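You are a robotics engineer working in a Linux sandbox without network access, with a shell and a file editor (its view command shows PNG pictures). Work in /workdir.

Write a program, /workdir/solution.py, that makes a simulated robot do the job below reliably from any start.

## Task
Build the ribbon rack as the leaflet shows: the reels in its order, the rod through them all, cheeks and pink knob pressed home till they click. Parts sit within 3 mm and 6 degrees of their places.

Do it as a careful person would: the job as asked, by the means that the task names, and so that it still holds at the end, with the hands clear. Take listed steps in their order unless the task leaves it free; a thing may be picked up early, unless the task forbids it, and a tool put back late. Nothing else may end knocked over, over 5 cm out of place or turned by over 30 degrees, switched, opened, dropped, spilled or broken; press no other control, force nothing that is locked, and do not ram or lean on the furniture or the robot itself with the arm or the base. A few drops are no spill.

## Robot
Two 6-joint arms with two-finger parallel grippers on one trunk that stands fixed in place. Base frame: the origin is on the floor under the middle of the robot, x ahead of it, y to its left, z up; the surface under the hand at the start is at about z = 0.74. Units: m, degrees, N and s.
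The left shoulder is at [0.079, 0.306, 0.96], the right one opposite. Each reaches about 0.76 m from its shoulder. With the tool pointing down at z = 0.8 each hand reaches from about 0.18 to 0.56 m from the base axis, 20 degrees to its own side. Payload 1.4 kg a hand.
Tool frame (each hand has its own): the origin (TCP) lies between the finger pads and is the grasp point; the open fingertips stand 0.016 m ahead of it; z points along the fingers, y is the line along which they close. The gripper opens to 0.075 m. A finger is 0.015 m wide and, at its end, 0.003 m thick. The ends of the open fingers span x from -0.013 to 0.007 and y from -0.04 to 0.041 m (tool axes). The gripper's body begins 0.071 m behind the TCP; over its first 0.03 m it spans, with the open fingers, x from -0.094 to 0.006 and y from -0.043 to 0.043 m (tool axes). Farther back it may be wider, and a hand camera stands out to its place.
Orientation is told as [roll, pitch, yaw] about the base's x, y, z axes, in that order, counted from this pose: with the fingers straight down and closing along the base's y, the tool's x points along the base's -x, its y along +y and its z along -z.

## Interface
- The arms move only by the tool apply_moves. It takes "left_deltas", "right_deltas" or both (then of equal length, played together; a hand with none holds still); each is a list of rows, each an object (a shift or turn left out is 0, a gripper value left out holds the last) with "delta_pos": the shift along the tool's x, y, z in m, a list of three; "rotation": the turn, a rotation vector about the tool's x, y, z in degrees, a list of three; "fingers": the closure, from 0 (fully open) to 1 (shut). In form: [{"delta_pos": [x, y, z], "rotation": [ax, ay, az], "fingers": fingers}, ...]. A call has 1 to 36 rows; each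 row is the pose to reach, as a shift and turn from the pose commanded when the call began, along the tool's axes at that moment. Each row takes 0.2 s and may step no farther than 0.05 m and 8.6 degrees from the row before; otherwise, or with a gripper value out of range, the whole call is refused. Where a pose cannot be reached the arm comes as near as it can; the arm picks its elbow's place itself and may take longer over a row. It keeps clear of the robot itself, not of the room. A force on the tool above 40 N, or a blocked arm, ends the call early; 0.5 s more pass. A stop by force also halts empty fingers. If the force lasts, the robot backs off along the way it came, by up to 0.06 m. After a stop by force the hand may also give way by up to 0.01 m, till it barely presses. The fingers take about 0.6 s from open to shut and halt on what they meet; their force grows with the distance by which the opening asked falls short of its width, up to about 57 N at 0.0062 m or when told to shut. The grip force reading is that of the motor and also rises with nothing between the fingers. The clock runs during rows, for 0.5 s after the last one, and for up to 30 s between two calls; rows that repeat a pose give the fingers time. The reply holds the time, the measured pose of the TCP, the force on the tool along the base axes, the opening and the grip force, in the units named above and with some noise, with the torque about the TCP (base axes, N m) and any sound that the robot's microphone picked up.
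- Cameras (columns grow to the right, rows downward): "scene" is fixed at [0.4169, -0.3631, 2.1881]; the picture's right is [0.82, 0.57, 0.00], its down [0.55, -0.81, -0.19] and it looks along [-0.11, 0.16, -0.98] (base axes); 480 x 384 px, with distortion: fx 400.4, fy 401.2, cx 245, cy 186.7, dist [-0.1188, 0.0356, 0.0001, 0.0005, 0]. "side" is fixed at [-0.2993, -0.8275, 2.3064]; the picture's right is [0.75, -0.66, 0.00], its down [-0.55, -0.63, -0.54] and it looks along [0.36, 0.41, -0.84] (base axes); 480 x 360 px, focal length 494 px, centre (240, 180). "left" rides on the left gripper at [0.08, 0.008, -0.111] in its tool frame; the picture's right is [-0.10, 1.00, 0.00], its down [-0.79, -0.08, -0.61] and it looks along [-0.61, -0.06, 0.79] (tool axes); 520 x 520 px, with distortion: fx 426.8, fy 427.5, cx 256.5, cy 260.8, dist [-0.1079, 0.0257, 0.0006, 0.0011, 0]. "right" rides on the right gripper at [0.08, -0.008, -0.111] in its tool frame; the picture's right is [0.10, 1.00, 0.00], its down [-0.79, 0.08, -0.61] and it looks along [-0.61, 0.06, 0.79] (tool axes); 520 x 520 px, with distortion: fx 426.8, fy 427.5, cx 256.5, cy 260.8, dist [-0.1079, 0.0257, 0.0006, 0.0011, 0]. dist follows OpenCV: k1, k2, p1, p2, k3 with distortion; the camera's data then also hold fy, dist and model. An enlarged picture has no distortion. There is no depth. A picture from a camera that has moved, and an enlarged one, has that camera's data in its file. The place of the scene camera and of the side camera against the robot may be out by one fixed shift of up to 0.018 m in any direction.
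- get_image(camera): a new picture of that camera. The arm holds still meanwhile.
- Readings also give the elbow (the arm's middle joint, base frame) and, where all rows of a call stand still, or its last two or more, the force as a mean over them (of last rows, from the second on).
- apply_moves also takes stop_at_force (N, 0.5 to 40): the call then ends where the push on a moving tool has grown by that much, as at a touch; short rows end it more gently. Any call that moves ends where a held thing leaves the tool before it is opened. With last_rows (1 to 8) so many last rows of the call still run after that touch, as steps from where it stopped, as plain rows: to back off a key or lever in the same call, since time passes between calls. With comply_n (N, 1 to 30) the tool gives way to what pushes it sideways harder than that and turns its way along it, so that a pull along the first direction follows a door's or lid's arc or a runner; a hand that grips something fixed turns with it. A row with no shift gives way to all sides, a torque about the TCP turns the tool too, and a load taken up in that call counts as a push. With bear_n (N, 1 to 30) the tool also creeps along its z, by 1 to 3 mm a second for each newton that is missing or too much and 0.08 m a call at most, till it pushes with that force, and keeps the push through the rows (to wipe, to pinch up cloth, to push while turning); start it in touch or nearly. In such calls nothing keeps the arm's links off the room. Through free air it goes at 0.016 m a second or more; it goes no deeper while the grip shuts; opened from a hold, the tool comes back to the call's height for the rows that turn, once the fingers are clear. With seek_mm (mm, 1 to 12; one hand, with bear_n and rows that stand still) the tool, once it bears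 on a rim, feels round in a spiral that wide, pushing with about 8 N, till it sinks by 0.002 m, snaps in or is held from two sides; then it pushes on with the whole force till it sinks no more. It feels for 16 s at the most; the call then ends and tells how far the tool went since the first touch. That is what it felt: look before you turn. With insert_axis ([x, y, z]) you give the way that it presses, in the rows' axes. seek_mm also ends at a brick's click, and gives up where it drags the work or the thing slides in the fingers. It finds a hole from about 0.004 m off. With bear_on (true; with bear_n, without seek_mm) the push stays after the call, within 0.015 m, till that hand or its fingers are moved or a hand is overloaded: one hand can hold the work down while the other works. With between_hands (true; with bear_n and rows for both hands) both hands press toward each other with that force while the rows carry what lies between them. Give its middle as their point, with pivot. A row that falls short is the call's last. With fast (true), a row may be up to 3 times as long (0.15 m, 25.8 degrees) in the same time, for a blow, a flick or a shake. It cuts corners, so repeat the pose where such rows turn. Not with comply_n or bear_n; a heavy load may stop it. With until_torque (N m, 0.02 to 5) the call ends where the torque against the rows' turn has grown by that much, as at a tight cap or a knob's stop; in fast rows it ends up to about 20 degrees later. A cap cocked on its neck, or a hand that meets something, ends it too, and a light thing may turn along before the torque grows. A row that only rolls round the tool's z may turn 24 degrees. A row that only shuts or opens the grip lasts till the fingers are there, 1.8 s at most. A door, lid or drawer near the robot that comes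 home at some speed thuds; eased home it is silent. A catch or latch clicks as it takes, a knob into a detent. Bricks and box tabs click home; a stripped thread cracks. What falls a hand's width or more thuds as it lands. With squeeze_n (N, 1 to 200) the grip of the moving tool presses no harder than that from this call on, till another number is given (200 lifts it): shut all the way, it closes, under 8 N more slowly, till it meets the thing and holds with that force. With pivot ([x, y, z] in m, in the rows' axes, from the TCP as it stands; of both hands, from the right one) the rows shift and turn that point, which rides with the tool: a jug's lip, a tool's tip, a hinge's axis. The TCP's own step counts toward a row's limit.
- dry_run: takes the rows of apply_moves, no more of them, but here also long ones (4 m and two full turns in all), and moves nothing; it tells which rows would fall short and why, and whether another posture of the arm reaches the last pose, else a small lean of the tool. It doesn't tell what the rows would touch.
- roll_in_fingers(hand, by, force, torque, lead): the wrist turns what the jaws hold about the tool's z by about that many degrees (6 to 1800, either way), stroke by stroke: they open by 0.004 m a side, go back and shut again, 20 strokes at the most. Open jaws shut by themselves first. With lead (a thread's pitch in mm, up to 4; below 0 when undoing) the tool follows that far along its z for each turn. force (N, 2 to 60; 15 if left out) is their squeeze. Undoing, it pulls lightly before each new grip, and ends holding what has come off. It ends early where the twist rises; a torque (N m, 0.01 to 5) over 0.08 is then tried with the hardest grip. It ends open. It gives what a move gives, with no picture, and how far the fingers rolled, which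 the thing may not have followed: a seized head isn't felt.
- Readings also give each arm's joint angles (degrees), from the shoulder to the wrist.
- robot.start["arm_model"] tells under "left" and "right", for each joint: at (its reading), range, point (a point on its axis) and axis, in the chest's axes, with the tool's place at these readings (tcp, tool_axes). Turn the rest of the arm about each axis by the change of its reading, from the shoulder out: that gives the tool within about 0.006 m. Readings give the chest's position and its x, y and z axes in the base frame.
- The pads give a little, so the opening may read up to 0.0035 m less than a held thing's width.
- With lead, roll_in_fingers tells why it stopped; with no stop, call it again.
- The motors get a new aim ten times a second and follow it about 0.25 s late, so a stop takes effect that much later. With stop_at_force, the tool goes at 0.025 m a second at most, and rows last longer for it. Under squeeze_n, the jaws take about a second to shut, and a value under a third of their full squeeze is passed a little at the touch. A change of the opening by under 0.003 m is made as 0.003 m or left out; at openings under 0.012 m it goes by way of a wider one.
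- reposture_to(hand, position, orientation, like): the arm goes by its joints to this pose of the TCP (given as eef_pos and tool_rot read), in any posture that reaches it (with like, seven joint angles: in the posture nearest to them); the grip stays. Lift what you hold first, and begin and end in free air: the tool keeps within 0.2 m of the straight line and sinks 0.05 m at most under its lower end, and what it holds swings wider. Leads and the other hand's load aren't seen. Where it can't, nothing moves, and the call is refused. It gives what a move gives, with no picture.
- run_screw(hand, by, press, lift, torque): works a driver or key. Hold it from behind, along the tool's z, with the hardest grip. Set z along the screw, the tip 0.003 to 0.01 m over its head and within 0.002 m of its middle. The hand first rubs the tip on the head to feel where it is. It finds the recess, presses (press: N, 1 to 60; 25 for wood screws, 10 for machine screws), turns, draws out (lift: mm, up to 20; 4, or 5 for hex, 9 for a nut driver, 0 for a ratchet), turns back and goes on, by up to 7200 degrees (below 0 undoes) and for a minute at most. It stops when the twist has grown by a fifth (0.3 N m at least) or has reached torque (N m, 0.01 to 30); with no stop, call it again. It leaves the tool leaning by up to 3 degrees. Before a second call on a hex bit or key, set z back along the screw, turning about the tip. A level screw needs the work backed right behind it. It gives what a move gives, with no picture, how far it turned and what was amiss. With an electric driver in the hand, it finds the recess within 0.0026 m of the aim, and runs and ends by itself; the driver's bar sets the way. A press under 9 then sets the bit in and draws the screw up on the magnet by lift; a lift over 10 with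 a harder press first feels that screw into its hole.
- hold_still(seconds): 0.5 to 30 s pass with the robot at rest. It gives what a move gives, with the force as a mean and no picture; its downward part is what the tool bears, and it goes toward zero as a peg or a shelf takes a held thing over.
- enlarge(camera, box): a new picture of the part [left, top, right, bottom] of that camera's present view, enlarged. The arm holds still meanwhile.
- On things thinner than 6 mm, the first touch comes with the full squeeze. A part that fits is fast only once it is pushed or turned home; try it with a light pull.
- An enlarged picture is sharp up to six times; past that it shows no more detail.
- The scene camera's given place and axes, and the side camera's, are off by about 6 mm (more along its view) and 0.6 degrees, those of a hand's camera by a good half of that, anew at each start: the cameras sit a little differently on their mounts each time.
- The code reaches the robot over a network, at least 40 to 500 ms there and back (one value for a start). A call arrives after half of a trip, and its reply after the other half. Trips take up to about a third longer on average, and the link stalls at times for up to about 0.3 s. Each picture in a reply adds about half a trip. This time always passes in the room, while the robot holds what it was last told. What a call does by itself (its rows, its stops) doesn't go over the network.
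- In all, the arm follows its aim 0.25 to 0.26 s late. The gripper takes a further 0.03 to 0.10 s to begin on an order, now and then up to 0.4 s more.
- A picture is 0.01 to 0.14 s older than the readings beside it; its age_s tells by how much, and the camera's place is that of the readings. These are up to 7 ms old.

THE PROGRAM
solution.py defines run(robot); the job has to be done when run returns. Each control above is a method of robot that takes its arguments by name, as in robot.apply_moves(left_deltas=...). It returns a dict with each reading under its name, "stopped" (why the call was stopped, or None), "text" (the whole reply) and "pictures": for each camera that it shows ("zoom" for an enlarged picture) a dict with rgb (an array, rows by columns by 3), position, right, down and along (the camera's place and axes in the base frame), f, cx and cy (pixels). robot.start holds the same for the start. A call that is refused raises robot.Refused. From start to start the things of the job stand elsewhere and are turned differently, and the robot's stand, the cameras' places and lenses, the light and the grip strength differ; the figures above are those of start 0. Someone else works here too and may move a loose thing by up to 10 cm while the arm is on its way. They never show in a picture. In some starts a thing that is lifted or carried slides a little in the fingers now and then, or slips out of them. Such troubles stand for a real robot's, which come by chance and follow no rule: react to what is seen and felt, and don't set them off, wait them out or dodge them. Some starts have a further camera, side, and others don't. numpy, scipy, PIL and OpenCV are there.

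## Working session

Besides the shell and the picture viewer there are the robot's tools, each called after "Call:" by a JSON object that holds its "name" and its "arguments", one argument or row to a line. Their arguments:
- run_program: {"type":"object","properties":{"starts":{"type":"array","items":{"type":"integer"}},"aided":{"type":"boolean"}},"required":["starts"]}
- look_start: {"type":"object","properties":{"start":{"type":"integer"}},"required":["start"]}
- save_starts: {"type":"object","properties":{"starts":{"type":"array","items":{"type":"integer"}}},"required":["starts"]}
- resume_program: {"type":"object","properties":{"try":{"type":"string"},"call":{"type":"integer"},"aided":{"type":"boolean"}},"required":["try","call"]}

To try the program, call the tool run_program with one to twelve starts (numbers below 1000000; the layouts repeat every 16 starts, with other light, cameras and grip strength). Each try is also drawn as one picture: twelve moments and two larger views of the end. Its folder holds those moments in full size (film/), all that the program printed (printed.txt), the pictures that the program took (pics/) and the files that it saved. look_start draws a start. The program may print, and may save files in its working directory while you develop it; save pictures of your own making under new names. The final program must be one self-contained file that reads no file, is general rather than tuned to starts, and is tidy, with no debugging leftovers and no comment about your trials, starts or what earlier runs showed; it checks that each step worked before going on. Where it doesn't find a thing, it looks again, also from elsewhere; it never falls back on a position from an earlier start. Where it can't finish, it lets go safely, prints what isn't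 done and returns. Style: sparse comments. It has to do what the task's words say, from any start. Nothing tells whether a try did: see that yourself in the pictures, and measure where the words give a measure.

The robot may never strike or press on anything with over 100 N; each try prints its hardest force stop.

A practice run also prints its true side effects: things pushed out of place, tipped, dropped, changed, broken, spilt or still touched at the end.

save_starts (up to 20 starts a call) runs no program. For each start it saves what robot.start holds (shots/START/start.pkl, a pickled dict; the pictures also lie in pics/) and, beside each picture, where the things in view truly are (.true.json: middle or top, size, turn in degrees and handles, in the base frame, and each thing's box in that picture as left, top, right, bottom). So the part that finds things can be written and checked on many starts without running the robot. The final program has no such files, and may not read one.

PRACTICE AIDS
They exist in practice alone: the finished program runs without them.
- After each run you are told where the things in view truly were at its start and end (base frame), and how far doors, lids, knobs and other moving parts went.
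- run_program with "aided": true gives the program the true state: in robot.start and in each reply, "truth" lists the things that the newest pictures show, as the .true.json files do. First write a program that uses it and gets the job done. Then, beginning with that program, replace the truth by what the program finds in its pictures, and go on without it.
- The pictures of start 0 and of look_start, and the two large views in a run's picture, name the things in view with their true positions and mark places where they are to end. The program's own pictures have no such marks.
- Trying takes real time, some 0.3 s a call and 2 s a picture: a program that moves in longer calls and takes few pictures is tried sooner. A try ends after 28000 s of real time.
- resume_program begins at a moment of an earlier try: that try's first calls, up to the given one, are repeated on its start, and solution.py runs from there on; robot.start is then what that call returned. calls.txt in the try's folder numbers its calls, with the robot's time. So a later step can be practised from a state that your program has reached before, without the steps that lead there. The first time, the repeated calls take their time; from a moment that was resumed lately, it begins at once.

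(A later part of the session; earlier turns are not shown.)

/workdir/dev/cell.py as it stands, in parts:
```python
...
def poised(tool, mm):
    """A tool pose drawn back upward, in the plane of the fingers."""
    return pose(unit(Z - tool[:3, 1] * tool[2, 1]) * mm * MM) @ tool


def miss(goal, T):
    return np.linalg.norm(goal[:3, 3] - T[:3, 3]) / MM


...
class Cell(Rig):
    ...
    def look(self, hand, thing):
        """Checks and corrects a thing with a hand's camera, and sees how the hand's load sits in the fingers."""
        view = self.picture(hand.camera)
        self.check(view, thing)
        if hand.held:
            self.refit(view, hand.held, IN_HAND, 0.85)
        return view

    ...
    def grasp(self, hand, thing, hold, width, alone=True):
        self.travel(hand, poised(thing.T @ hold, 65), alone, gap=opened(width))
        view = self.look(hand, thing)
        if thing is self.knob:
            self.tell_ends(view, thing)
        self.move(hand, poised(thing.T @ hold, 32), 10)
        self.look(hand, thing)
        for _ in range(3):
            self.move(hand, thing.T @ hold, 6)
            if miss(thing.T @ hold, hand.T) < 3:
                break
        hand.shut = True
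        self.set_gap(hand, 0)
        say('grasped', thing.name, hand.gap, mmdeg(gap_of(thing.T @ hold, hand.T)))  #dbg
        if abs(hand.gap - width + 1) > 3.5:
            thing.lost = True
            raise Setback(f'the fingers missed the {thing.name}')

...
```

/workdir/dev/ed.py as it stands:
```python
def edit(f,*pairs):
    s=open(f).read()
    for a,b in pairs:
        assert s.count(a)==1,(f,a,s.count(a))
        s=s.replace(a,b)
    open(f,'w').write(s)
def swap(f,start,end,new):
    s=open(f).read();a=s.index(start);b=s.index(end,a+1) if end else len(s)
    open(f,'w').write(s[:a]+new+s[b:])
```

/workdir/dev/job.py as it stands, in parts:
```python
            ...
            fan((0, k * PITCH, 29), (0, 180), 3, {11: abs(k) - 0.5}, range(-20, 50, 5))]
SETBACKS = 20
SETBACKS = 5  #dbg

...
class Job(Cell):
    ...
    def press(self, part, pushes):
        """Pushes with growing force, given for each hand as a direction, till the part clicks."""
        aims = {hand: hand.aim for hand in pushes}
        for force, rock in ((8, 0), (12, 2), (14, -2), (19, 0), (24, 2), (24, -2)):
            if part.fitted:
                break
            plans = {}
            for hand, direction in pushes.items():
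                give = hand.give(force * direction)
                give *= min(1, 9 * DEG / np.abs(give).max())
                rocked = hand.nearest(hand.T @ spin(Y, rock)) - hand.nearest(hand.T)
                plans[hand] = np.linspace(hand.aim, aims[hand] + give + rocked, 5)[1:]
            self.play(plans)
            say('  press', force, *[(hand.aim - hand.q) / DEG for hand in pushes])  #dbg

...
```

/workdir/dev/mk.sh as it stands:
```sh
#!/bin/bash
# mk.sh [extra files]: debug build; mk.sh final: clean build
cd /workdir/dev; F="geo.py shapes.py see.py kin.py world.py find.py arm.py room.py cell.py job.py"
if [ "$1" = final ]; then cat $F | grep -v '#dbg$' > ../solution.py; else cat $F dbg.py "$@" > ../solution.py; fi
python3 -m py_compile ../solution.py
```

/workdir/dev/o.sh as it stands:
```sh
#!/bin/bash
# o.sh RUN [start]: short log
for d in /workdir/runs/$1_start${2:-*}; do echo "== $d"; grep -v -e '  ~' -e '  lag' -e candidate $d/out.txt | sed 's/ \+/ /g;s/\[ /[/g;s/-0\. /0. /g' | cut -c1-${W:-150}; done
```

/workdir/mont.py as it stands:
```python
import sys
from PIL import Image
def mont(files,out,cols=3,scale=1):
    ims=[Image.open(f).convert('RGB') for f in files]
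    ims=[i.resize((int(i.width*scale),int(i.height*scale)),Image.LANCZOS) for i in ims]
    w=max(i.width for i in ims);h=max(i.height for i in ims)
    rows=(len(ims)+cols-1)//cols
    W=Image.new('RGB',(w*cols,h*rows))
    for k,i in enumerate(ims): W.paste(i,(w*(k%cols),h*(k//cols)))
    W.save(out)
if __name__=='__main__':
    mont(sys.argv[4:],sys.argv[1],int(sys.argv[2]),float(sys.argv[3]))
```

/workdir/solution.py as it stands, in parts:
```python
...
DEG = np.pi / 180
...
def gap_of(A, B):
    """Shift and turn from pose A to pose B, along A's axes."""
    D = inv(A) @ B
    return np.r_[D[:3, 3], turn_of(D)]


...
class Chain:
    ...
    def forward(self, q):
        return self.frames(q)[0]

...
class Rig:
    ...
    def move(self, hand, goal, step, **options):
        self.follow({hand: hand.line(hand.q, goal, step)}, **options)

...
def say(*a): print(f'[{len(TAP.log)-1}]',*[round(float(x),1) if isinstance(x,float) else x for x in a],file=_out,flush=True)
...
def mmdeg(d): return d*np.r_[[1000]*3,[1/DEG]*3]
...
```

```bash
cd /workdir/dev; cat see.py find.py
```

```text
# ---------------------------------------------------------------- seeing

class View:
    """A picture with its lens; T is the camera's place as the robot reports it."""

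    def __init__(self, picture, camera=None):
        self.camera = camera
        self.rgb = np.asarray(picture['rgb'])
        self.height, self.width = self.rgb.shape[:2]
        self.f = np.array([picture['f'], picture.get('fy', picture['f'])], float)
        self.c = np.array([picture['cx'], picture['cy']], float) - 0.5
        self.dist = np.array(picture.get('dist', np.zeros(5)), float)
        self.T = pose(picture['position'], square_up(np.array([picture[k] for k in ('right', 'down', 'along')]).T))
        self.smooth = cv2.GaussianBlur(self.rgb.astype(np.float32), (0, 0), 0.8)

    def project(self, points):
        """Pixels of points given in the camera's frame."""
        x, y = np.moveaxis(points[..., :2] / np.maximum(points[..., 2:], 1e-3), -1, 0)
        k1, k2, p1, p2, _ = self.dist
        r2 = np.minimum(x * x + y * y, 1.5)
        gain = 1 + k1 * r2 + k2 * r2 * r2
        return np.stack([x * gain + 2 * p1 * x * y + p2 * (r2 + 2 * x * x),
                         y * gain + 2 * p2 * x * y + p1 * (r2 + 2 * y * y)], -1) * self.f + self.c

    def rays(self, pixels):
        pixels = np.asarray(pixels, float)
        points = np.concatenate([(pixels - self.c) / self.f, np.ones(pixels.shape[:-1] + (1,))], -1)
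        for _ in range(6):
            points[..., :2] += (pixels - self.project(points)) / self.f
        return points / np.linalg.norm(points, axis=-1, keepdims=True)

    def inside(self, pixels, margin=0):
        return ((pixels >= margin) & (pixels <= np.array([self.width, self.height]) - 1 - margin)).all(-1)

    def colours(self, pixels):
        grid = pixels.reshape(len(pixels), -1, 2).astype(np.float32)
        found = cv2.remap(self.smooth, grid[..., 0], grid[..., 1], cv2.INTER_LINEAR, borderMode=cv2.BORDER_REPLICATE)
        return found.reshape(pixels.shape[:-1] + (3,))


def cast(bodies, rays):
    """Depth, normal and material met by rays; bodies are (solids, pose in the camera's frame)."""
    depth, normals = np.full(len(rays), np.inf), np.zeros((len(rays), 3))
    material = np.full(len(rays), MATERIALS.index('unknown'))
    for solids, T in bodies:
        eye, local = inv(T)[:3, 3], rays @ T[:3, :3]
        for solid in solids:
            to = solid.centre - eye
            near = np.flatnonzero(to @ to - (local @ to) ** 2 < solid.radius ** 2)
            if len(near):
                t, normal = solid.cast(eye, local[near])
                first = t < depth[near]
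                hit = near[first]
                depth[hit], normals[hit] = t[first], normal[first] @ T[:3, :3].T
                material[hit] = MATERIALS.index(solid.material)
    return depth, normals, material


def dimmed(tones, share):
    """Logarithmic colours in which brightness, which shadows change, counts for less by this share."""
    return tones - share * (tones @ np.full((3, 1), 1 / 3, np.float32))


def likeness(before, after, change, vague, share):
    """How much the steps between two colours are like the expected ones, from 0 to 1; one row for each edge point."""
    step = dimmed(np.log((after + 8) / (before + 8)), share[:, None, None].astype(np.float32))
    size = np.sqrt(np.einsum('nkc,nkc->nk', step, step))
    match = np.einsum('nkc,nc->nk', step, change.astype(np.float32)) / np.maximum(size, 1e-6)
    size = size * np.where(vague[:, None], 0.7, np.clip((match - 0.1) / 0.6, 0, 1))
    return size ** 2 / (size ** 2 + 0.14 ** 2)


def offset_slopes(view, points, normals):
    n = normals * view.f
    return np.c_[n, -(n * points[:, :2]).sum(1) / points[:, 2]] / points[:, 2:]


class Edges:
    """Points on the edges of one body that should show in a view, with the change of colour across each."""

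    def __init__(self, view, solids, T, others, up, spacing=5):
        self.view = view
        eye = inv(T)[:3, 3]
        ends = np.concatenate([s.outline(eye) for s in solids if s.tracked])
        seen = apply(T, ends)
        ahead = (seen[..., 2] > 0.01).any(1)
        ends, seen = ends[ahead], seen[ahead]
        length = np.linalg.norm(np.cross(seen[:, 0], seen[:, 1]), axis=1) / (seen.mean(1) ** 2).sum(1) * view.f[0]
        total = np.cumsum(np.minimum(length, 4000))
        marks = np.arange(spacing / 2, total[-1] if len(total) else 0, spacing)
        index = np.searchsorted(total, marks)
        part = (total[index] - marks) / np.minimum(length, 4000)[index]
        tangent = ends[index, 1] - ends[index, 0]
        points = ends[index, 0] + tangent * part[:, None]
        seen = apply(T, points)
        keep = view.inside(view.project(seen), -40) & (seen[:, 2] > 0.02)
        self.points, self.tangent, seen = points[keep], tangent[keep], seen[keep]
        pixels, normal = self.place(T)
        reach = np.linalg.norm(seen, axis=1)
        sides = view.rays(pixels + np.array([-0.3, 0.3, -2.5, 2.5])[:, None, None] * normal)
        depth, normals, material = (a.reshape(4, len(pixels), *a.shape[1:])
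                                    for a in cast([(solids, T)] + others, sides.reshape(-1, 3)))
        shade = np.log(0.62 + 0.38 * normals @ up)
        slack = 0.2 * MM + 1.5 * reach / view.f[0]
        behind = (np.minimum(depth, 9) - reach)[:2] * np.maximum(np.abs((normals * sides).sum(2))[:2], 0.06)
        keep = (np.abs(behind) < slack).any(0) & (behind > -2 * slack).all(0)
        flatness = (normals[0] * normals[1]).sum(1) * (material[0] == material[1])
        keep &= flatness < 0.85
        plain = TONES[material]
        keep &= (np.linalg.norm(plain[:2] - plain[2:], axis=2) <= 0.4 * np.linalg.norm(plain[0] - plain[1], axis=1)).all(0)
        keep &= (material != MATERIALS.index('masked')).all(0)
        unknown = (material[:2] == MATERIALS.index('unknown')).any(0)
        share = np.minimum(3 * np.linalg.norm(dimmed(plain[1] - plain[0], 1), axis=1), 0.7) * ~unknown
        change = dimmed(plain[1] - plain[0] + ((shade[1] - shade[0]) * (1 - share))[:, None], share[:, None])
        size = np.linalg.norm(change, axis=1)
        vague = unknown | (flatness > 0.5) | (size < 0.25 - 0.2 * share)
        self.points, self.tangent = self.points[keep], self.tangent[keep]
        self.change = (change / np.maximum(size, 1e-6)[:, None])[keep]
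        self.vague, self.share = vague[keep], share[keep]
        self.weight = np.where(material[0] != material[1], 1.0, 0.6)[keep]

    def place(self, T):
        pixels = self.view.project(apply(T, self.points))
        along = self.view.project(apply(T, self.points + 0.01 * self.tangent)) - pixels
        along /= np.maximum(np.linalg.norm(along, axis=1, keepdims=True), 1e-9)
        return pixels, along[:, ::-1] * [-1, 1]

    def match(self, T, reach):
        """For each point: its pixel, its normal, the offset to the nearest fitting edge and that edge's worth."""
        pixels, normal = self.place(T)
        steps = np.arange(-reach - 2, reach + 3)
        line = pixels[:, None] + steps[None, :, None] * normal[:, None]
        side = 1.2 * normal[:, None, ::-1] * [-1, 1]
        colours = sum(self.view.colours(line + k * side) for k in (-1, 0, 1)) / 3
        slope = np.linalg.norm(colours[:, 2:] - colours[:, :-2], axis=2)
        worth = likeness(colours[:, :-4], colours[:, 4:], self.change, self.vague, self.share)
        left, middle, right = slope[:, :-2], slope[:, 1:-1], slope[:, 2:]
        worth = worth * ((middle >= left) & (middle >= right) & self.view.inside(line[:, 2:-2], 2))
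        best = (worth * middle ** 0.5 * np.exp(-(steps[2:-2] / (1.1 * reach)) ** 2)).argmax(1)
        a, b, c, worth = (v[np.arange(len(best)), best] for v in (left, middle, right, worth))
        offset = best - reach + np.clip(0.5 * (c - a) / np.maximum(2 * b - a - c, 1e-6), -0.5, 0.5)
        return pixels, normal, offset, worth

    def slopes(self, T, normal):
        """Change of each point's offset with a small shift and turn of the body."""
        across = offset_slopes(self.view, apply(T, self.points), normal) @ T[:3, :3]
        return np.c_[across, np.cross(self.points, across)]
# ---------------------------------------------------------------- finding things anywhere on the table

CELL = 3 * MM
AREA = np.array([[0.05, 0.95], [-0.85, 0.85]])


def hues(tones):
    return np.ascontiguousarray(dimmed(tones, 0.6), np.float32)


def plan_view(view, height):
    """The picture as seen from straight above, rows along x and columns along y."""
    x, y = np.meshgrid(np.arange(*AREA[0], CELL), np.arange(*AREA[1], CELL), indexing='ij')
    seen = apply(inv(view.camera.T), np.stack([x, y, np.full_like(x, height)], -1))
    pixels = view.project(seen)
    return np.log(view.colours(pixels) + 8), view.inside(pixels) & (seen[..., 2] > 0.03)


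def portrait(things, half):
    """The first of some things and the rest on it, drawn from above on the table."""
    steps = np.arange(-half, half + 1) * CELL
    x, y = np.meshgrid(steps, steps, indexing='ij')
    rays = np.stack([x.ravel(), y.ravel(), np.full(x.size, -5.0)], -1)
    bodies = [(t.solids, pose(-5 * Z) @ t.on(things[0])) for t in things]
    depth, _, material = cast(bodies, rays / np.linalg.norm(rays, axis=1, keepdims=True))
    material[np.isinf(depth)] = MATERIALS.index('table')
    return TONES[material].reshape(x.shape + (3,)).astype(np.float32), np.isfinite(depth).reshape(x.shape)


def likely_place(view, thing, yaws):
    """The place where a thing that lies flat on the table fits a picture best, and how well."""
    top, known = plan_view(view, thing.world.table.T[2, 3] + 0.018)
    half = int(max(np.linalg.norm(s.points[:, :2], axis=1).max() for s in thing.solids) / CELL) + 5
    drawn, mask = portrait([thing] + thing.children(), half)
    drawn, mask = cv2.GaussianBlur(drawn, (0, 0), 1.2), cv2.dilate(mask.astype(np.uint8), np.ones((11, 11), np.uint8))
    top = cv2.copyMakeBorder(np.where(known[..., None], top, np.median(top[known], 0)), *[half] * 4, cv2.BORDER_REPLICATE)
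    top, drawn, scores = hues(top), hues(drawn), []
    for yaw in yaws:
        M = cv2.getRotationMatrix2D((half, half), yaw, 1)
        turned, inside = (cv2.warpAffine(a, M, mask.shape) for a in (drawn, mask))
        inside = inside.astype(np.float32)
        turned = (turned - turned[inside > 0].mean(0)) * inside[..., None]
        sums = cv2.filter2D(np.dstack([top, (top ** 2).sum(2)]), -1, inside)[half:-half, half:-half]
        energy = sums[..., 3] - (sums[..., :3] ** 2).sum(2) / inside.sum()
        own = (turned ** 2).sum()
        scores.append(cv2.matchTemplate(top, turned, cv2.TM_CCORR) / np.sqrt(own * np.maximum(energy, 0.3 * own)))
    k, i, j = np.unravel_index(np.argmax(scores), np.shape(scores))
    return flat(AREA[0, 0] + i * CELL, AREA[1, 0] + j * CELL, yaws[k] * DEG), scores[k][i, j]


def skin(solids, random):
    """Points spread over the outside of a body, with their normals and materials."""
    corners = np.concatenate([solid.points for solid in solids])
    found = []
    for eye in Rotation.random(60, random_state=random).apply(X):
        rays = random.uniform(corners.min(0), corners.max(0), (12, 3)) - eye
        rays /= np.linalg.norm(rays, axis=1, keepdims=True)
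        depth, normals, material = cast([(solids, pose(-eye))], rays)
        hit = np.isfinite(depth)
        found.append((eye + rays[hit] * depth[hit, None], normals[hit], material[hit]))
    return [np.concatenate(column)[:: max(1, sum(len(f[0]) for f in found) // 250)] for column in zip(*found)]


def carried(poses, points):
    """Points taken along by each of many poses."""
    poses = poses.astype(np.float32)
    return points.astype(np.float32) @ poses[:, :3, :3].transpose(0, 2, 1) + poses[:, None, :3, 3]


class Clues:
    """For each pixel and material: how much more it looks like that than like what is known to be there."""

    def __init__(self, view, part, relief):
        self.view, self.part, self.T = view, part, view.camera.T
        pixels = np.stack(np.meshgrid(np.arange(0, view.width, 2), np.arange(0, view.height, 2)), -1)
        rays = view.rays(pixels)
        depth, _, material = cast(part.world.bodies(view.camera, part), rays.reshape(-1, 3))
        self.depth, material = np.minimum(depth, 5).reshape(rays.shape[:2]), material.reshape(rays.shape[:2])
        self.ground = apply(self.T, rays * self.depth[..., None])
        seen, palette = hues(np.log(view.smooth[::2, ::2] + 8)), hues(TONES)
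        within = relief.within[relief.index(self.ground)]
        palette += np.median((seen - palette[material])[within], 0) if within.any() else 0
        present = (material[..., None] == np.arange(len(palette))).astype(np.uint8)
        for k in np.flatnonzero(present[within].sum(0) > 300):
            palette[k] = np.median(seen[within & (material == k)], 0)
        apart = np.linalg.norm(seen[:, :, None] - palette, axis=-1)
        usual = np.where(cv2.dilate(present, np.ones((3, 3), np.uint8)), apart, 0.4).min(-1)
        if not view.camera.parent:
            first = view.camera.overview
            change = seen - hues(np.log(first.colours(first.project(rays)) + 8))
            change = cv2.erode(np.linalg.norm(change - np.median(change, (0, 1)), axis=-1), np.ones((3, 3), np.uint8))
            usual = np.where(within, usual, np.minimum(usual, change))
        self.worth = np.tanh((usual[..., None] - apart) / 0.12)

    def spots(self, count):
        """Places on the known surfaces, the more of them where the picture looks like the part."""
        odds = cv2.GaussianBlur(self.worth[..., MATERIALS.index(self.part.solids[0].material)], (0, 0), 1.5).ravel()
        odds = np.maximum(odds, 0).astype(float) ** 3 + 1e-9
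        return self.ground.reshape(-1, 3)[self.part.world.random.choice(len(odds), count, p=odds / odds.sum())]

    def score(self, poses):
        points, normals, materials = self.part.skin
        poses = inv(self.T) @ poses
        seen = carried(poses, points)
        reach, pixels = np.linalg.norm(seen, axis=-1), self.view.project(seen)
        facing = np.maximum(-((normals @ poses[:, :3, :3].transpose(0, 2, 1)) * seen).sum(-1) / reach, 0)
        inside = self.view.inside(pixels, 1)
        u, v = np.moveaxis(np.rint(pixels * inside[..., None] / 2).astype(int), -1, 0)
        return 4 * np.mean(facing * inside * (reach < self.depth[v, u] + 5 * MM) * self.worth[v, u, materials], 1)


def resting_pose(part, clues, relief, spots):
    """The pose near some spots in which a part, lying on what is there, best explains the clues; and how well."""
    random, middle = part.world.random, part.middle
    outside, size = np.vstack([part.skin[0], part.points[::3]]), np.linalg.norm(part.skin[0] - middle, axis=1).max()

    def stirred(poses, turns, shifts):
        poses[:, :3, :3] = Rotation.from_rotvec(turns).as_matrix() @ poses[:, :3, :3]
        poses[:, :3, 3] += shifts
        return poses

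    poses = np.array(part.kind.rests + [pose()])[random.integers(len(part.kind.rests) + 1, size=len(spots))]
    turns = random.uniform(-np.pi, np.pi, (len(spots), 1)) * Z + random.normal(size=spots.shape) * (random.random((len(spots), 1)) < 0.3)
    poses = stirred(poses, turns, spots - poses[:, :3, 3])
    for width in (9, 6, 4, 3, 2, 1.5, 1, 0):
        points = carried(poses, outside - middle)
        poses[:, 2, 3] += (relief.top[relief.index(points)] - points[..., 2]).max(1)
        scores = np.mean([clue.score(poses @ pose(-middle)) for clue in clues], 0)
        order = np.argsort(3 * poses[:, 2, 3] - scores)[:int(12 * width) + 1]
        if not width:
            return poses[order[0]] @ pose(-middle), scores[order[0]]
        turns, shifts = random.normal(size=(2, 1200, 3)) * width * MM
        turns[::2, :2] = 0
        poses = np.concatenate([poses[order], stirred(poses[random.choice(order, 1200)], turns / size, shifts)])
```

```bash
cd /workdir/dev; cat > /tmp/p.py <<'E'
from ed import *
edit('job.py',("((8, 0), (12, 2), (14, -2), (19, 0), (24, 2), (24, -2))","((8, 0), (12, 2), (15, -2), (18, 0), (21, 2), (24, -2))"),
("                give *= min(1, 9 * DEG / np.abs(give).max())\n","                give *= min(1, LEAD / miss(hand.chain.forward(hand.q + give), hand.chain.forward(hand.q)))\n"),
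("SETBACKS = 20\n","LEAD = 120  # mm by which the aim may lie beyond the tool in a push\nSETBACKS = 20\n"))
edit('cell.py',("""        self.move(hand, poised(thing.T @ hold, 32), 10)
        self.look(hand, thing)
        for _ in range(3):
            self.move(hand, thing.T @ hold, 6)
            if miss(thing.T @ hold, hand.T) < 3:
                break
""","""        for _ in range(3):
            self.move(hand, poised(thing.T @ hold, 32), 10)
            self.look(hand, thing)
            self.move(hand, thing.T @ hold, 6)
            say('  reach', mmdeg(gap_of(thing.T @ hold, hand.T)))  #dbg
            if miss(thing.T @ hold, hand.T) < 3.5:
                break
"""))
E
PYTHONPATH=. python3 /tmp/p.py && ./mk.sh && wc ../solution.py
```

```text
 1892 10643 92466 ../solution.py
```

Call:
{"name": "run_program", "arguments": {
  "starts": [0,1,2,3]
}}

```text
start 0: the program ran to its end; ended at 1147 s after 472 calls; force stops 0; side effects: none; picture: runs/021_start0/film.png
truly, at the start (base frame, m): ribbon rack base middle [0.454, -0.146, 0.759], turned -90.0 degrees; red ribbon reel middle [0.467, -0.541, 0.775], turned -3.0 degrees; yellow ribbon reel middle [0.349, -0.5, 0.775], turned -3.0 degrees; green ribbon reel middle [0.474, -0.391, 0.775], turned -2.0 degrees; blue ribbon reel middle [0.353, -0.42, 0.775], turned -2.0 degrees; purple ribbon reel middle [0.471, -0.466, 0.775], turned -3.0 degrees; rack rod middle [0.328, 0.223, 0.774], turned -12.0 degrees; rack cheek middle [0.485, 0.237, 0.782], turned -102.0 degrees; rack cheek middle [0.464, 0.139, 0.782], turned -102.0 degrees; end knob middle [0.392, 0.144, 0.764], turned -12.0 degrees; ribbon rack reel parts board middle [0.411, -0.463, 0.754], turned -93.0 degrees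; ribbon rack frame parts board middle [0.416, 0.201, 0.756], turned -102.0 degrees; leaflet middle [0.696, -0.125, 0.873], turned -88.0 degrees
truly, at the end (base frame, m): ribbon rack base middle [0.339, -0.349, 0.764], turned 56.0 degrees; red ribbon reel middle [0.301, -0.405, 0.794], turned -69.0 degrees; yellow ribbon reel middle [0.32, -0.376, 0.793], turned -64.0 degrees; green ribbon reel middle [0.339, -0.348, 0.792], turned -65.0 degrees; blue ribbon reel middle [0.358, -0.32, 0.791], turned -62.0 degrees; purple ribbon reel middle [0.376, -0.292, 0.79], turned 152.0 degrees; rack rod middle [0.337, -0.35, 0.795], turned 151.0 degrees; rack cheek middle [0.289, -0.422, 0.788], turned 56.0 degrees; rack cheek middle [0.388, -0.274, 0.782], turned 56.0 degrees; end knob middle [0.398, -0.26, 0.791], turned -41.0 degrees; ribbon rack reel parts board middle [0.453, -0.484, 0.754], turned -89.0 degrees; ribbon rack frame parts board middle [0.416, 0.201, 0.756], turned -102.0 degrees
Setback: the rod does not go through
Setback: the rod is not where it was
Setback: the knob lies the other way round
Setback: the knob is not where it was
Setback: the base is nowhere to be seen
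Not fitted: rod, knob

start 1: the program ran to its end; ended at 1911 s after 624 calls; force stops 0; side effects: rb rod on the floor; picture: runs/021_start1/film.png
truly, at the start (base frame, m): ribbon rack base middle [0.439, 0.073, 0.759], turned -110.0 degrees; red ribbon reel middle [0.49, -0.326, 0.775], turned -1.0 degrees; yellow ribbon reel middle [0.371, -0.289, 0.775], turned -1.0 degrees; green ribbon reel middle [0.493, -0.176, 0.775], turned 0.0 degrees; blue ribbon reel middle [0.372, -0.209, 0.775], turned -1.0 degrees; purple ribbon reel middle [0.491, -0.251, 0.775], turned -1.0 degrees; rack rod middle [0.319, 0.402, 0.774], turned -10.0 degrees; rack cheek middle [0.476, 0.42, 0.782], turned -100.0 degrees; rack cheek middle [0.458, 0.322, 0.782], turned -100.0 degrees; end knob middle [0.386, 0.325, 0.764], turned -10.0 degrees; ribbon rack frame parts board middle [0.408, 0.382, 0.756], turned -100.0 degrees; ribbon rack reel parts board middle [0.431, -0.25, 0.754], turned -91.0 degrees
truly, at the end (base frame, m): ribbon rack base middle [0.414, 0.071, 0.759], turned -63.0 degrees; red ribbon reel middle [0.383, 0.131, 0.787], turned 27.0 degrees; yellow ribbon reel middle [0.399, 0.101, 0.787], turned 27.0 degrees; green ribbon reel middle [0.414, 0.071, 0.787], turned 27.0 degrees; blue ribbon reel middle [0.43, 0.041, 0.787], turned 27.0 degrees; purple ribbon reel middle [0.445, 0.01, 0.787], turned 27.0 degrees; rack rod middle [-0.199, 0.285, 0.009], turned -45.0 degrees; rack cheek middle [0.374, 0.15, 0.78], turned -62.0 degrees; rack cheek middle [0.455, -0.008, 0.78], turned -63.0 degrees; end knob middle [0.385, 0.325, 0.764], turned -10.0 degrees; ribbon rack frame parts board middle [0.408, 0.382, 0.756], turned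 -100.0 degrees; ribbon rack reel parts board middle [0.433, -0.25, 0.754], turned -91.0 degrees; doll quilt middle [0.641, -0.482, 0.759], its own corners [[0.617, -0.525, 0.741], [0.552, -0.471, 0.741], [0.772, -0.483, 0.741], [0.724, -0.597, 0.741]], 26% lying open
Setback: the right cheek does not click into its slot
Setback: stopped in row 27 (left hand): the held thing left the tool; the commanded pose is now the measured one
Setback: the rod is nowhere to be seen
Setback: the rod is nowhere to be seen
Setback: the rod is nowhere to be seen
Not fitted: rod, knob

start 2: the program ran to its end; ended at 750 s after 322 calls; force stops 0; side effects: none; picture: runs/021_start2/film.png
truly, at the start (base frame, m): ribbon rack base middle [0.564, 0.04, 0.759], turned -94.0 degrees; red ribbon reel middle [0.569, -0.336, 0.775], turned 1.0 degrees; yellow ribbon reel middle [0.449, -0.303, 0.775], turned 1.0 degrees; green ribbon reel middle [0.568, -0.186, 0.775], turned 1.0 degrees; blue ribbon reel middle [0.448, -0.223, 0.775], turned 1.0 degrees; purple ribbon reel middle [0.568, -0.261, 0.775], turned 1.0 degrees; rack rod middle [0.422, 0.354, 0.774], turned 6.0 degrees; rack cheek middle [0.568, 0.416, 0.782], turned -84.0 degrees; rack cheek middle [0.578, 0.317, 0.782], turned -84.0 degrees; end knob middle [0.508, 0.299, 0.764], turned 6.0 degrees; ribbon rack reel parts board middle [0.508, -0.262, 0.754], turned -89.0 degrees
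truly, at the end (base frame, m): ribbon rack base middle [0.505, 0.086, 0.759], turned -43.0 degrees; red ribbon reel middle [0.569, -0.336, 0.775], turned 1.0 degrees; yellow ribbon reel middle [0.449, -0.303, 0.775], turned 1.0 degrees; green ribbon reel middle [0.568, -0.186, 0.775], turned 1.0 degrees; blue ribbon reel middle [0.448, -0.223, 0.775], turned 1.0 degrees; purple ribbon reel middle [0.568, -0.261, 0.775], turned 1.0 degrees; rack rod middle [0.422, 0.354, 0.774], turned 6.0 degrees; rack cheek middle [0.568, 0.416, 0.782], turned -84.0 degrees; rack cheek middle [0.499, -0.017, 0.771], turned -49.0 degrees; end knob middle [0.507, 0.3, 0.764], turned 6.0 degrees; ribbon rack reel parts board middle [0.508, -0.262, 0.754], turned -89.0 degrees; leaflet middle [0.858, 0.083, 0.873], turned -105.0 degrees; ribbon rack frame parts board middle [0.513, 0.36, 0.756], turned -84.0 degrees
Setback: the right cheek does not click into its slot
Setback: the right cheek does not click into its slot
Setback: the right cheek cannot be set in its place in this grip
Setback: the right cheek does not click into its slot
Setback: stopped in row 7 (right hand): the arm was blocked; the commanded pose is now the measured one
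Not fitted: right cheek, left cheek, red reel, yellow reel, green reel, blue reel, purple reel, rod, knob

start 3: the program ran to its end; ended at 216 s after 90 calls; force stops 0; side effects: none; picture: runs/021_start3/film.png
truly, at the start (base frame, m): ribbon rack base middle [0.509, 0.02, 0.759], turned -112.0 degrees; red ribbon reel middle [0.533, -0.371, 0.775], turned -3.0 degrees; yellow ribbon reel middle [0.415, -0.328, 0.775], turned -3.0 degrees; green ribbon reel middle [0.542, -0.221, 0.775], turned -3.0 degrees; blue ribbon reel middle [0.42, -0.248, 0.775], turned -3.0 degrees; purple ribbon reel middle [0.537, -0.296, 0.775], turned -3.0 degrees; rack rod middle [0.388, 0.337, 0.774], turned 7.0 degrees; rack cheek middle [0.532, 0.402, 0.782], turned -83.0 degrees; rack cheek middle [0.544, 0.302, 0.782], turned -83.0 degrees; end knob middle [0.474, 0.284, 0.764], turned 7.0 degrees; ribbon rack frame parts board middle [0.479, 0.345, 0.756], turned -83.0 degrees; ribbon rack reel parts board middle [0.477, -0.292, 0.754], turned -93.0 degrees
truly, at the end (base frame, m): ribbon rack base middle [0.294, 0.523, 0.778], turned -54.0 degrees; red ribbon reel middle [0.533, -0.371, 0.775], turned -3.0 degrees; yellow ribbon reel middle [0.415, -0.328, 0.775], turned -3.0 degrees; green ribbon reel middle [0.542, -0.221, 0.775], turned -3.0 degrees; blue ribbon reel middle [0.42, -0.248, 0.775], turned -3.0 degrees; purple ribbon reel middle [0.537, -0.296, 0.775], turned -3.0 degrees; rack rod middle [0.295, 0.687, 0.78], turned -88.0 degrees; rack cheek middle [0.398, 0.578, 0.782], turned -142.0 degrees; rack cheek middle [0.346, 0.451, 0.8], turned -54.0 degrees; end knob middle [0.34, 0.587, 0.76], turned 127.0 degrees;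 ribbon rack frame parts board middle [0.322, 0.595, 0.756], turned -142.0 degrees; ribbon rack reel parts board middle [0.477, -0.292, 0.754], turned -93.0 degrees
Setback: stopped in row 7 (left hand): the arm was blocked; the commanded pose is now the measured one
Setback: stopped in row 36 (left hand): the held thing left the tool; the commanded pose is now the measured one
Setback: the frame board is nowhere to be seen
Setback: the frame board is nowhere to be seen
Setback: the frame board is nowhere to be seen
Not fitted: right cheek, left cheek, red reel, yellow reel, green reel, blue reel, purple reel, rod, knob
```

```bash
cd /workdir/dev; W=170 ./o.sh 021 3 | head -70
```

```text
== /workdir/runs/021_start3
[9] station 138 inf 16.5 [505.5 22.3] -22 [405.5 22.3] 12
[9] handle left 4.1 yaw -22 lean 20 slope -0
[14] reach [1.9 -4. 1. -0.1 0.2 0.5]
[17] reach [0.7 -0.6 1. 0. 0. 0.2]
[18] grasped base 2.9 [-0.6 -0.2 -0.4 0. -0.1 0.1]
[23] drawn [7.1 1.6 -0.2 0. 0. -0.5]
[23] route right cheek 1.1 1.1 left yaw 6 lean 35 slope 0 9.8 True
[28] reach [2.3 -0.9 -0.9 0.2 0.1 -0.1]
[29] grasped right cheek 9.6 [0.7 -0.2 -2.1 -0.1 -0.1 -0.1]
[37] hover [-10.4 -5.3 -14.9 1.3 -7.3 -1.1]
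[39] fed [4.4 1.8 4.6 0.4 -1.3 0.3]
[40] press 8 [0.8 6.1 3.2 2.1 -2.6 0.9]
[41] press 12 [0.3 7.7 3.4 3.6 -5.2 0.8]
[42] press 15 [0.2 8.1 5. 3. -4.7 1. ]
[43] press 18 [0.1 10.1 3.5 6. -7.7 1. ]
[44] ! ['stops so far: 1', 'stopped in row 7 (left hand): the arm was blocked; the commanded pose is now the measured one']
[45] ! ['stops so far: 1']
[45] SETBACK stopped in row 7 (left hand): the arm was blocked; the commanded pose is now the measured one
[46] ! ['stops so far: 1']
[47] ! ['stops so far: 1']
[48] ! ['stops so far: 1', 'stopped in row 36 (left hand): the held thing left the tool; the commanded pose is now the measured one']
[49] ! ['stops so far: 1']
[50] ! ['stops so far: 1']
[50] SETBACK stopped in row 36 (left hand): the held thing left the tool; the commanded pose is now the measured one
[51] ! ['stops so far: 1']
[52] ! ['stops so far: 1']
[53] ! ['stops so far: 1']
[54] ! ['stops so far: 1']
[59] ! ['stops so far: 1']
[61] ! ['stops so far: 1']
[63] ! ['stops so far: 1']
[64] ! ['stops so far: 1']
[65] SETBACK the frame board is nowhere to be seen
[66] ! ['stops so far: 1']
[71] ! ['stops so far: 1']
[73] ! ['stops so far: 1']
[75] ! ['stops so far: 1']
[76] ! ['stops so far: 1']
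[77] SETBACK the frame board is nowhere to be seen
[78] ! ['stops so far: 1']
[83] ! ['stops so far: 1']
[85] ! ['stops so far: 1']
[87] ! ['stops so far: 1']
[88] ! ['stops so far: 1']
[89] SETBACK the frame board is nowhere to be seen
[90] ! ['stops so far: 1']
```

View /workdir/runs/021_start3/film.png

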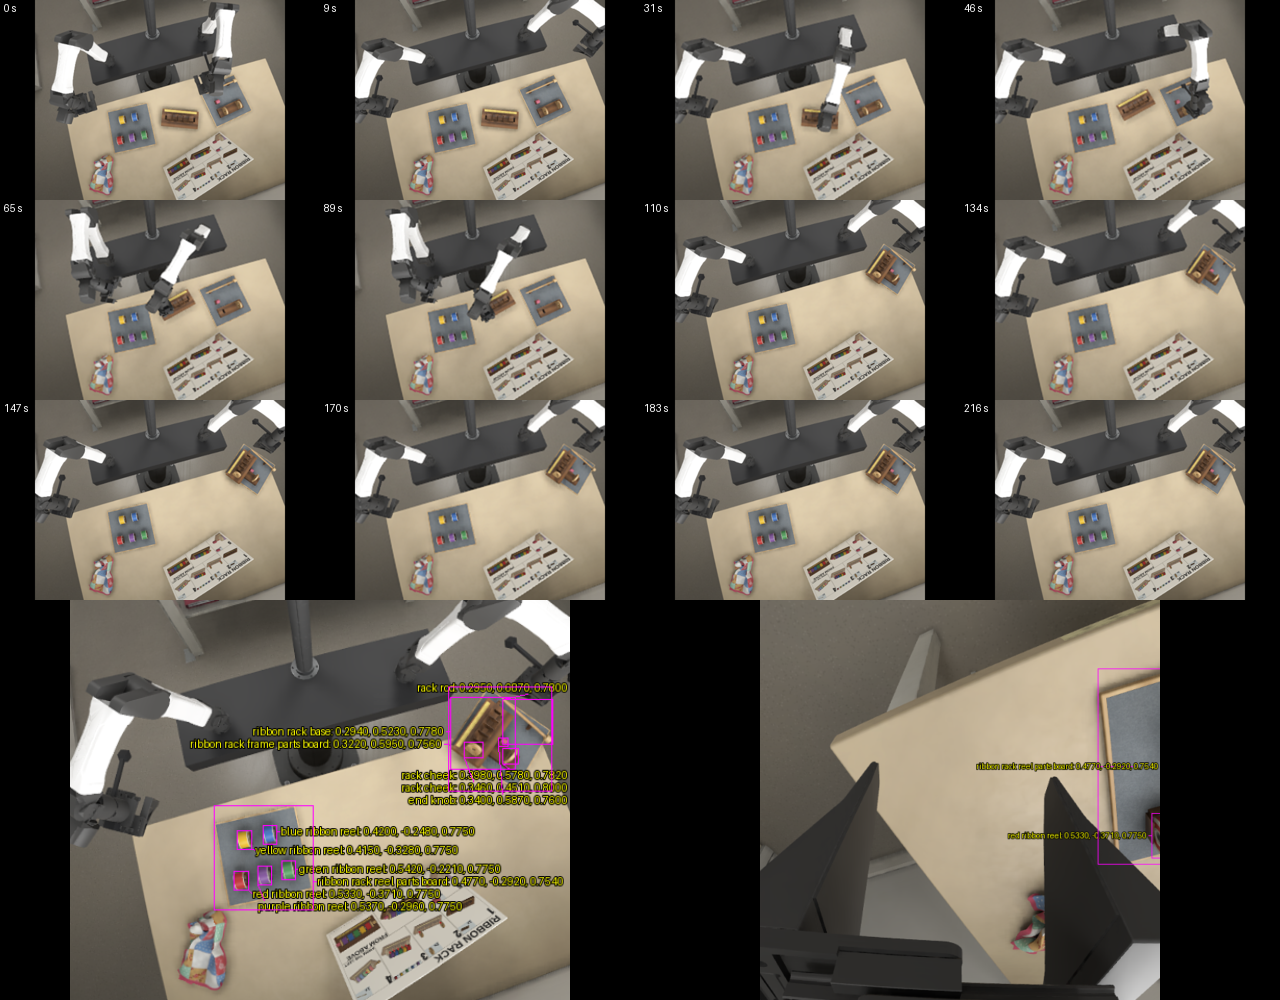

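```bash
cd /workdir/runs/021_start3; grep -v '  lag' out.txt | sed -n '/^\[2[4-9]\]/p;/^\[3[0-9]\]/p;/^\[4[0-5]\]/p' | cut -c1-170; ls ov_0[23]*; python3 ../../mont.py /tmp/m.jpg 3 0.65 ov_027.jpg ov_032.jpg ov_034.jpg ov_036.jpg ov_037.jpg; cat calls.txt | sed -n 30,48p
```

```text
[25]       ~left: frame board=0.73 right cheek=0.87 left cheek=0.85 moved [-3.3  6.   0.3  0.6 -0.   0. ] 0.3s
[27]       ~left: frame board=0.68 right cheek=0.49 left cheek=0.87 moved [ 0.8 -0.9  1.2  0.   0.  -0.2] 0.2s
[27]       ~left: frame board=0.68 right cheek=0.43 left cheek=0.82 moved [ 0.7 -0.8  1.3  0.   0.  -0.2] 0.2s
[28]   reach [ 2.3 -0.9 -0.9  0.2  0.1 -0.1]
[29] grasped right cheek 9.6 [ 0.7 -0.2 -2.1 -0.1 -0.1 -0.1]
[32]       ~left: base=0.88 moved [-1.  -4.   0.8 -0.7  0.1  0.2] 0.2s
[32]       ~left: right cheek=0.79 moved [-1.2  0.2 -0.4 -0.3  0.6  0.2] 0.0s
[32]       ~left: right cheek=0.71 moved [-2.9  0.1 -2.1 -0.3 -1.5 -0.2] 0.1s
[32]       ~left: right cheek=0.79 moved [-1.2  0.2  0.9 -0.8 -6.5  0.5] 0.1s
[34]       ~right: base=0.94 moved [-8.1  1.5 -8.6 -0.2  1.3 -2.2] 0.4s
[36]       ~left: base=0.85 moved [-0.3  0.5 -0.3  0.1 -0.2  0.1] 0.2s
[36]       ~left: right cheek=0.27 moved [ 0. -0.  0. -0.  0. -0.] 0.1s
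[36]       ~left: right cheek=0.34 moved [1.3 0.  2.1 0.1 0.  0.2] 0.1s
[36]       ~left: right cheek=0.41 moved [-0.7 -0.1 -1.   0.   0.   0.4] 0.1s
[37]       ~right: base=0.75 moved [ 0.9  0.9 -0.8  0.  -0.2 -0. ] 0.2s
[37]       ~right: right cheek=0.67 moved [ -7.4  -0.2 -21.3   1.5  -7.5  -0.6] 0.2s
[37]       ~right: right cheek=0.68 moved [ -7.4  -0.2 -21.4   1.5  -7.5  -0.7] 0.2s
[37]       ~right: right cheek=0.67 moved [ -7.5  -0.2 -21.4   1.5  -7.5  -0.7] 0.1s
[37]   hover [-10.4  -5.3 -14.9   1.3  -7.3  -1.1]
[39]   fed [ 4.4  1.8  4.6  0.4 -1.3  0.3]
[40]   press 8 [ 0.8  6.1  3.2  2.1 -2.6  0.9]
[41]   press 12 [ 0.3  7.7  3.4  3.6 -5.2  0.8]
[42]   press 15 [ 0.2  8.1  5.   3.  -4.7  1. ]
[43]   press 18 [ 0.1 10.1  3.5  6.  -7.7  1. ]
[44]   ! ['stops so far: 1', 'stopped in row 7 (left hand): the arm was blocked; the commanded pose is now the measured one']
[45]   ! ['stops so far: 1']
[45] SETBACK stopped in row 7 (left hand): the arm was blocked; the commanded pose is now the measured one
ov_023.jpg
ov_025.jpg
ov_027.jpg
ov_032.jpg
ov_034.jpg
ov_036.jpg
ov_037.jpg
30 53.7 s apply_moves
31 58.6 s apply_moves
32 58.7 s get_image
33 64.8 s apply_moves
34 64.9 s get_image
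35 68.4 s apply_moves
36 68.5 s get_image
37 69.1 s enlarge
38 77.8 s apply_moves
39 79.6 s apply_moves
40 81.6 s apply_moves
41 83.5 s apply_moves
42 85.5 s apply_moves
43 87.5 s apply_moves
44 89.3 s apply_moves
45 90.1 s reposture_to
46 91.4 s apply_moves
47 92.7 s apply_moves
48 101.1 s apply_moves
```

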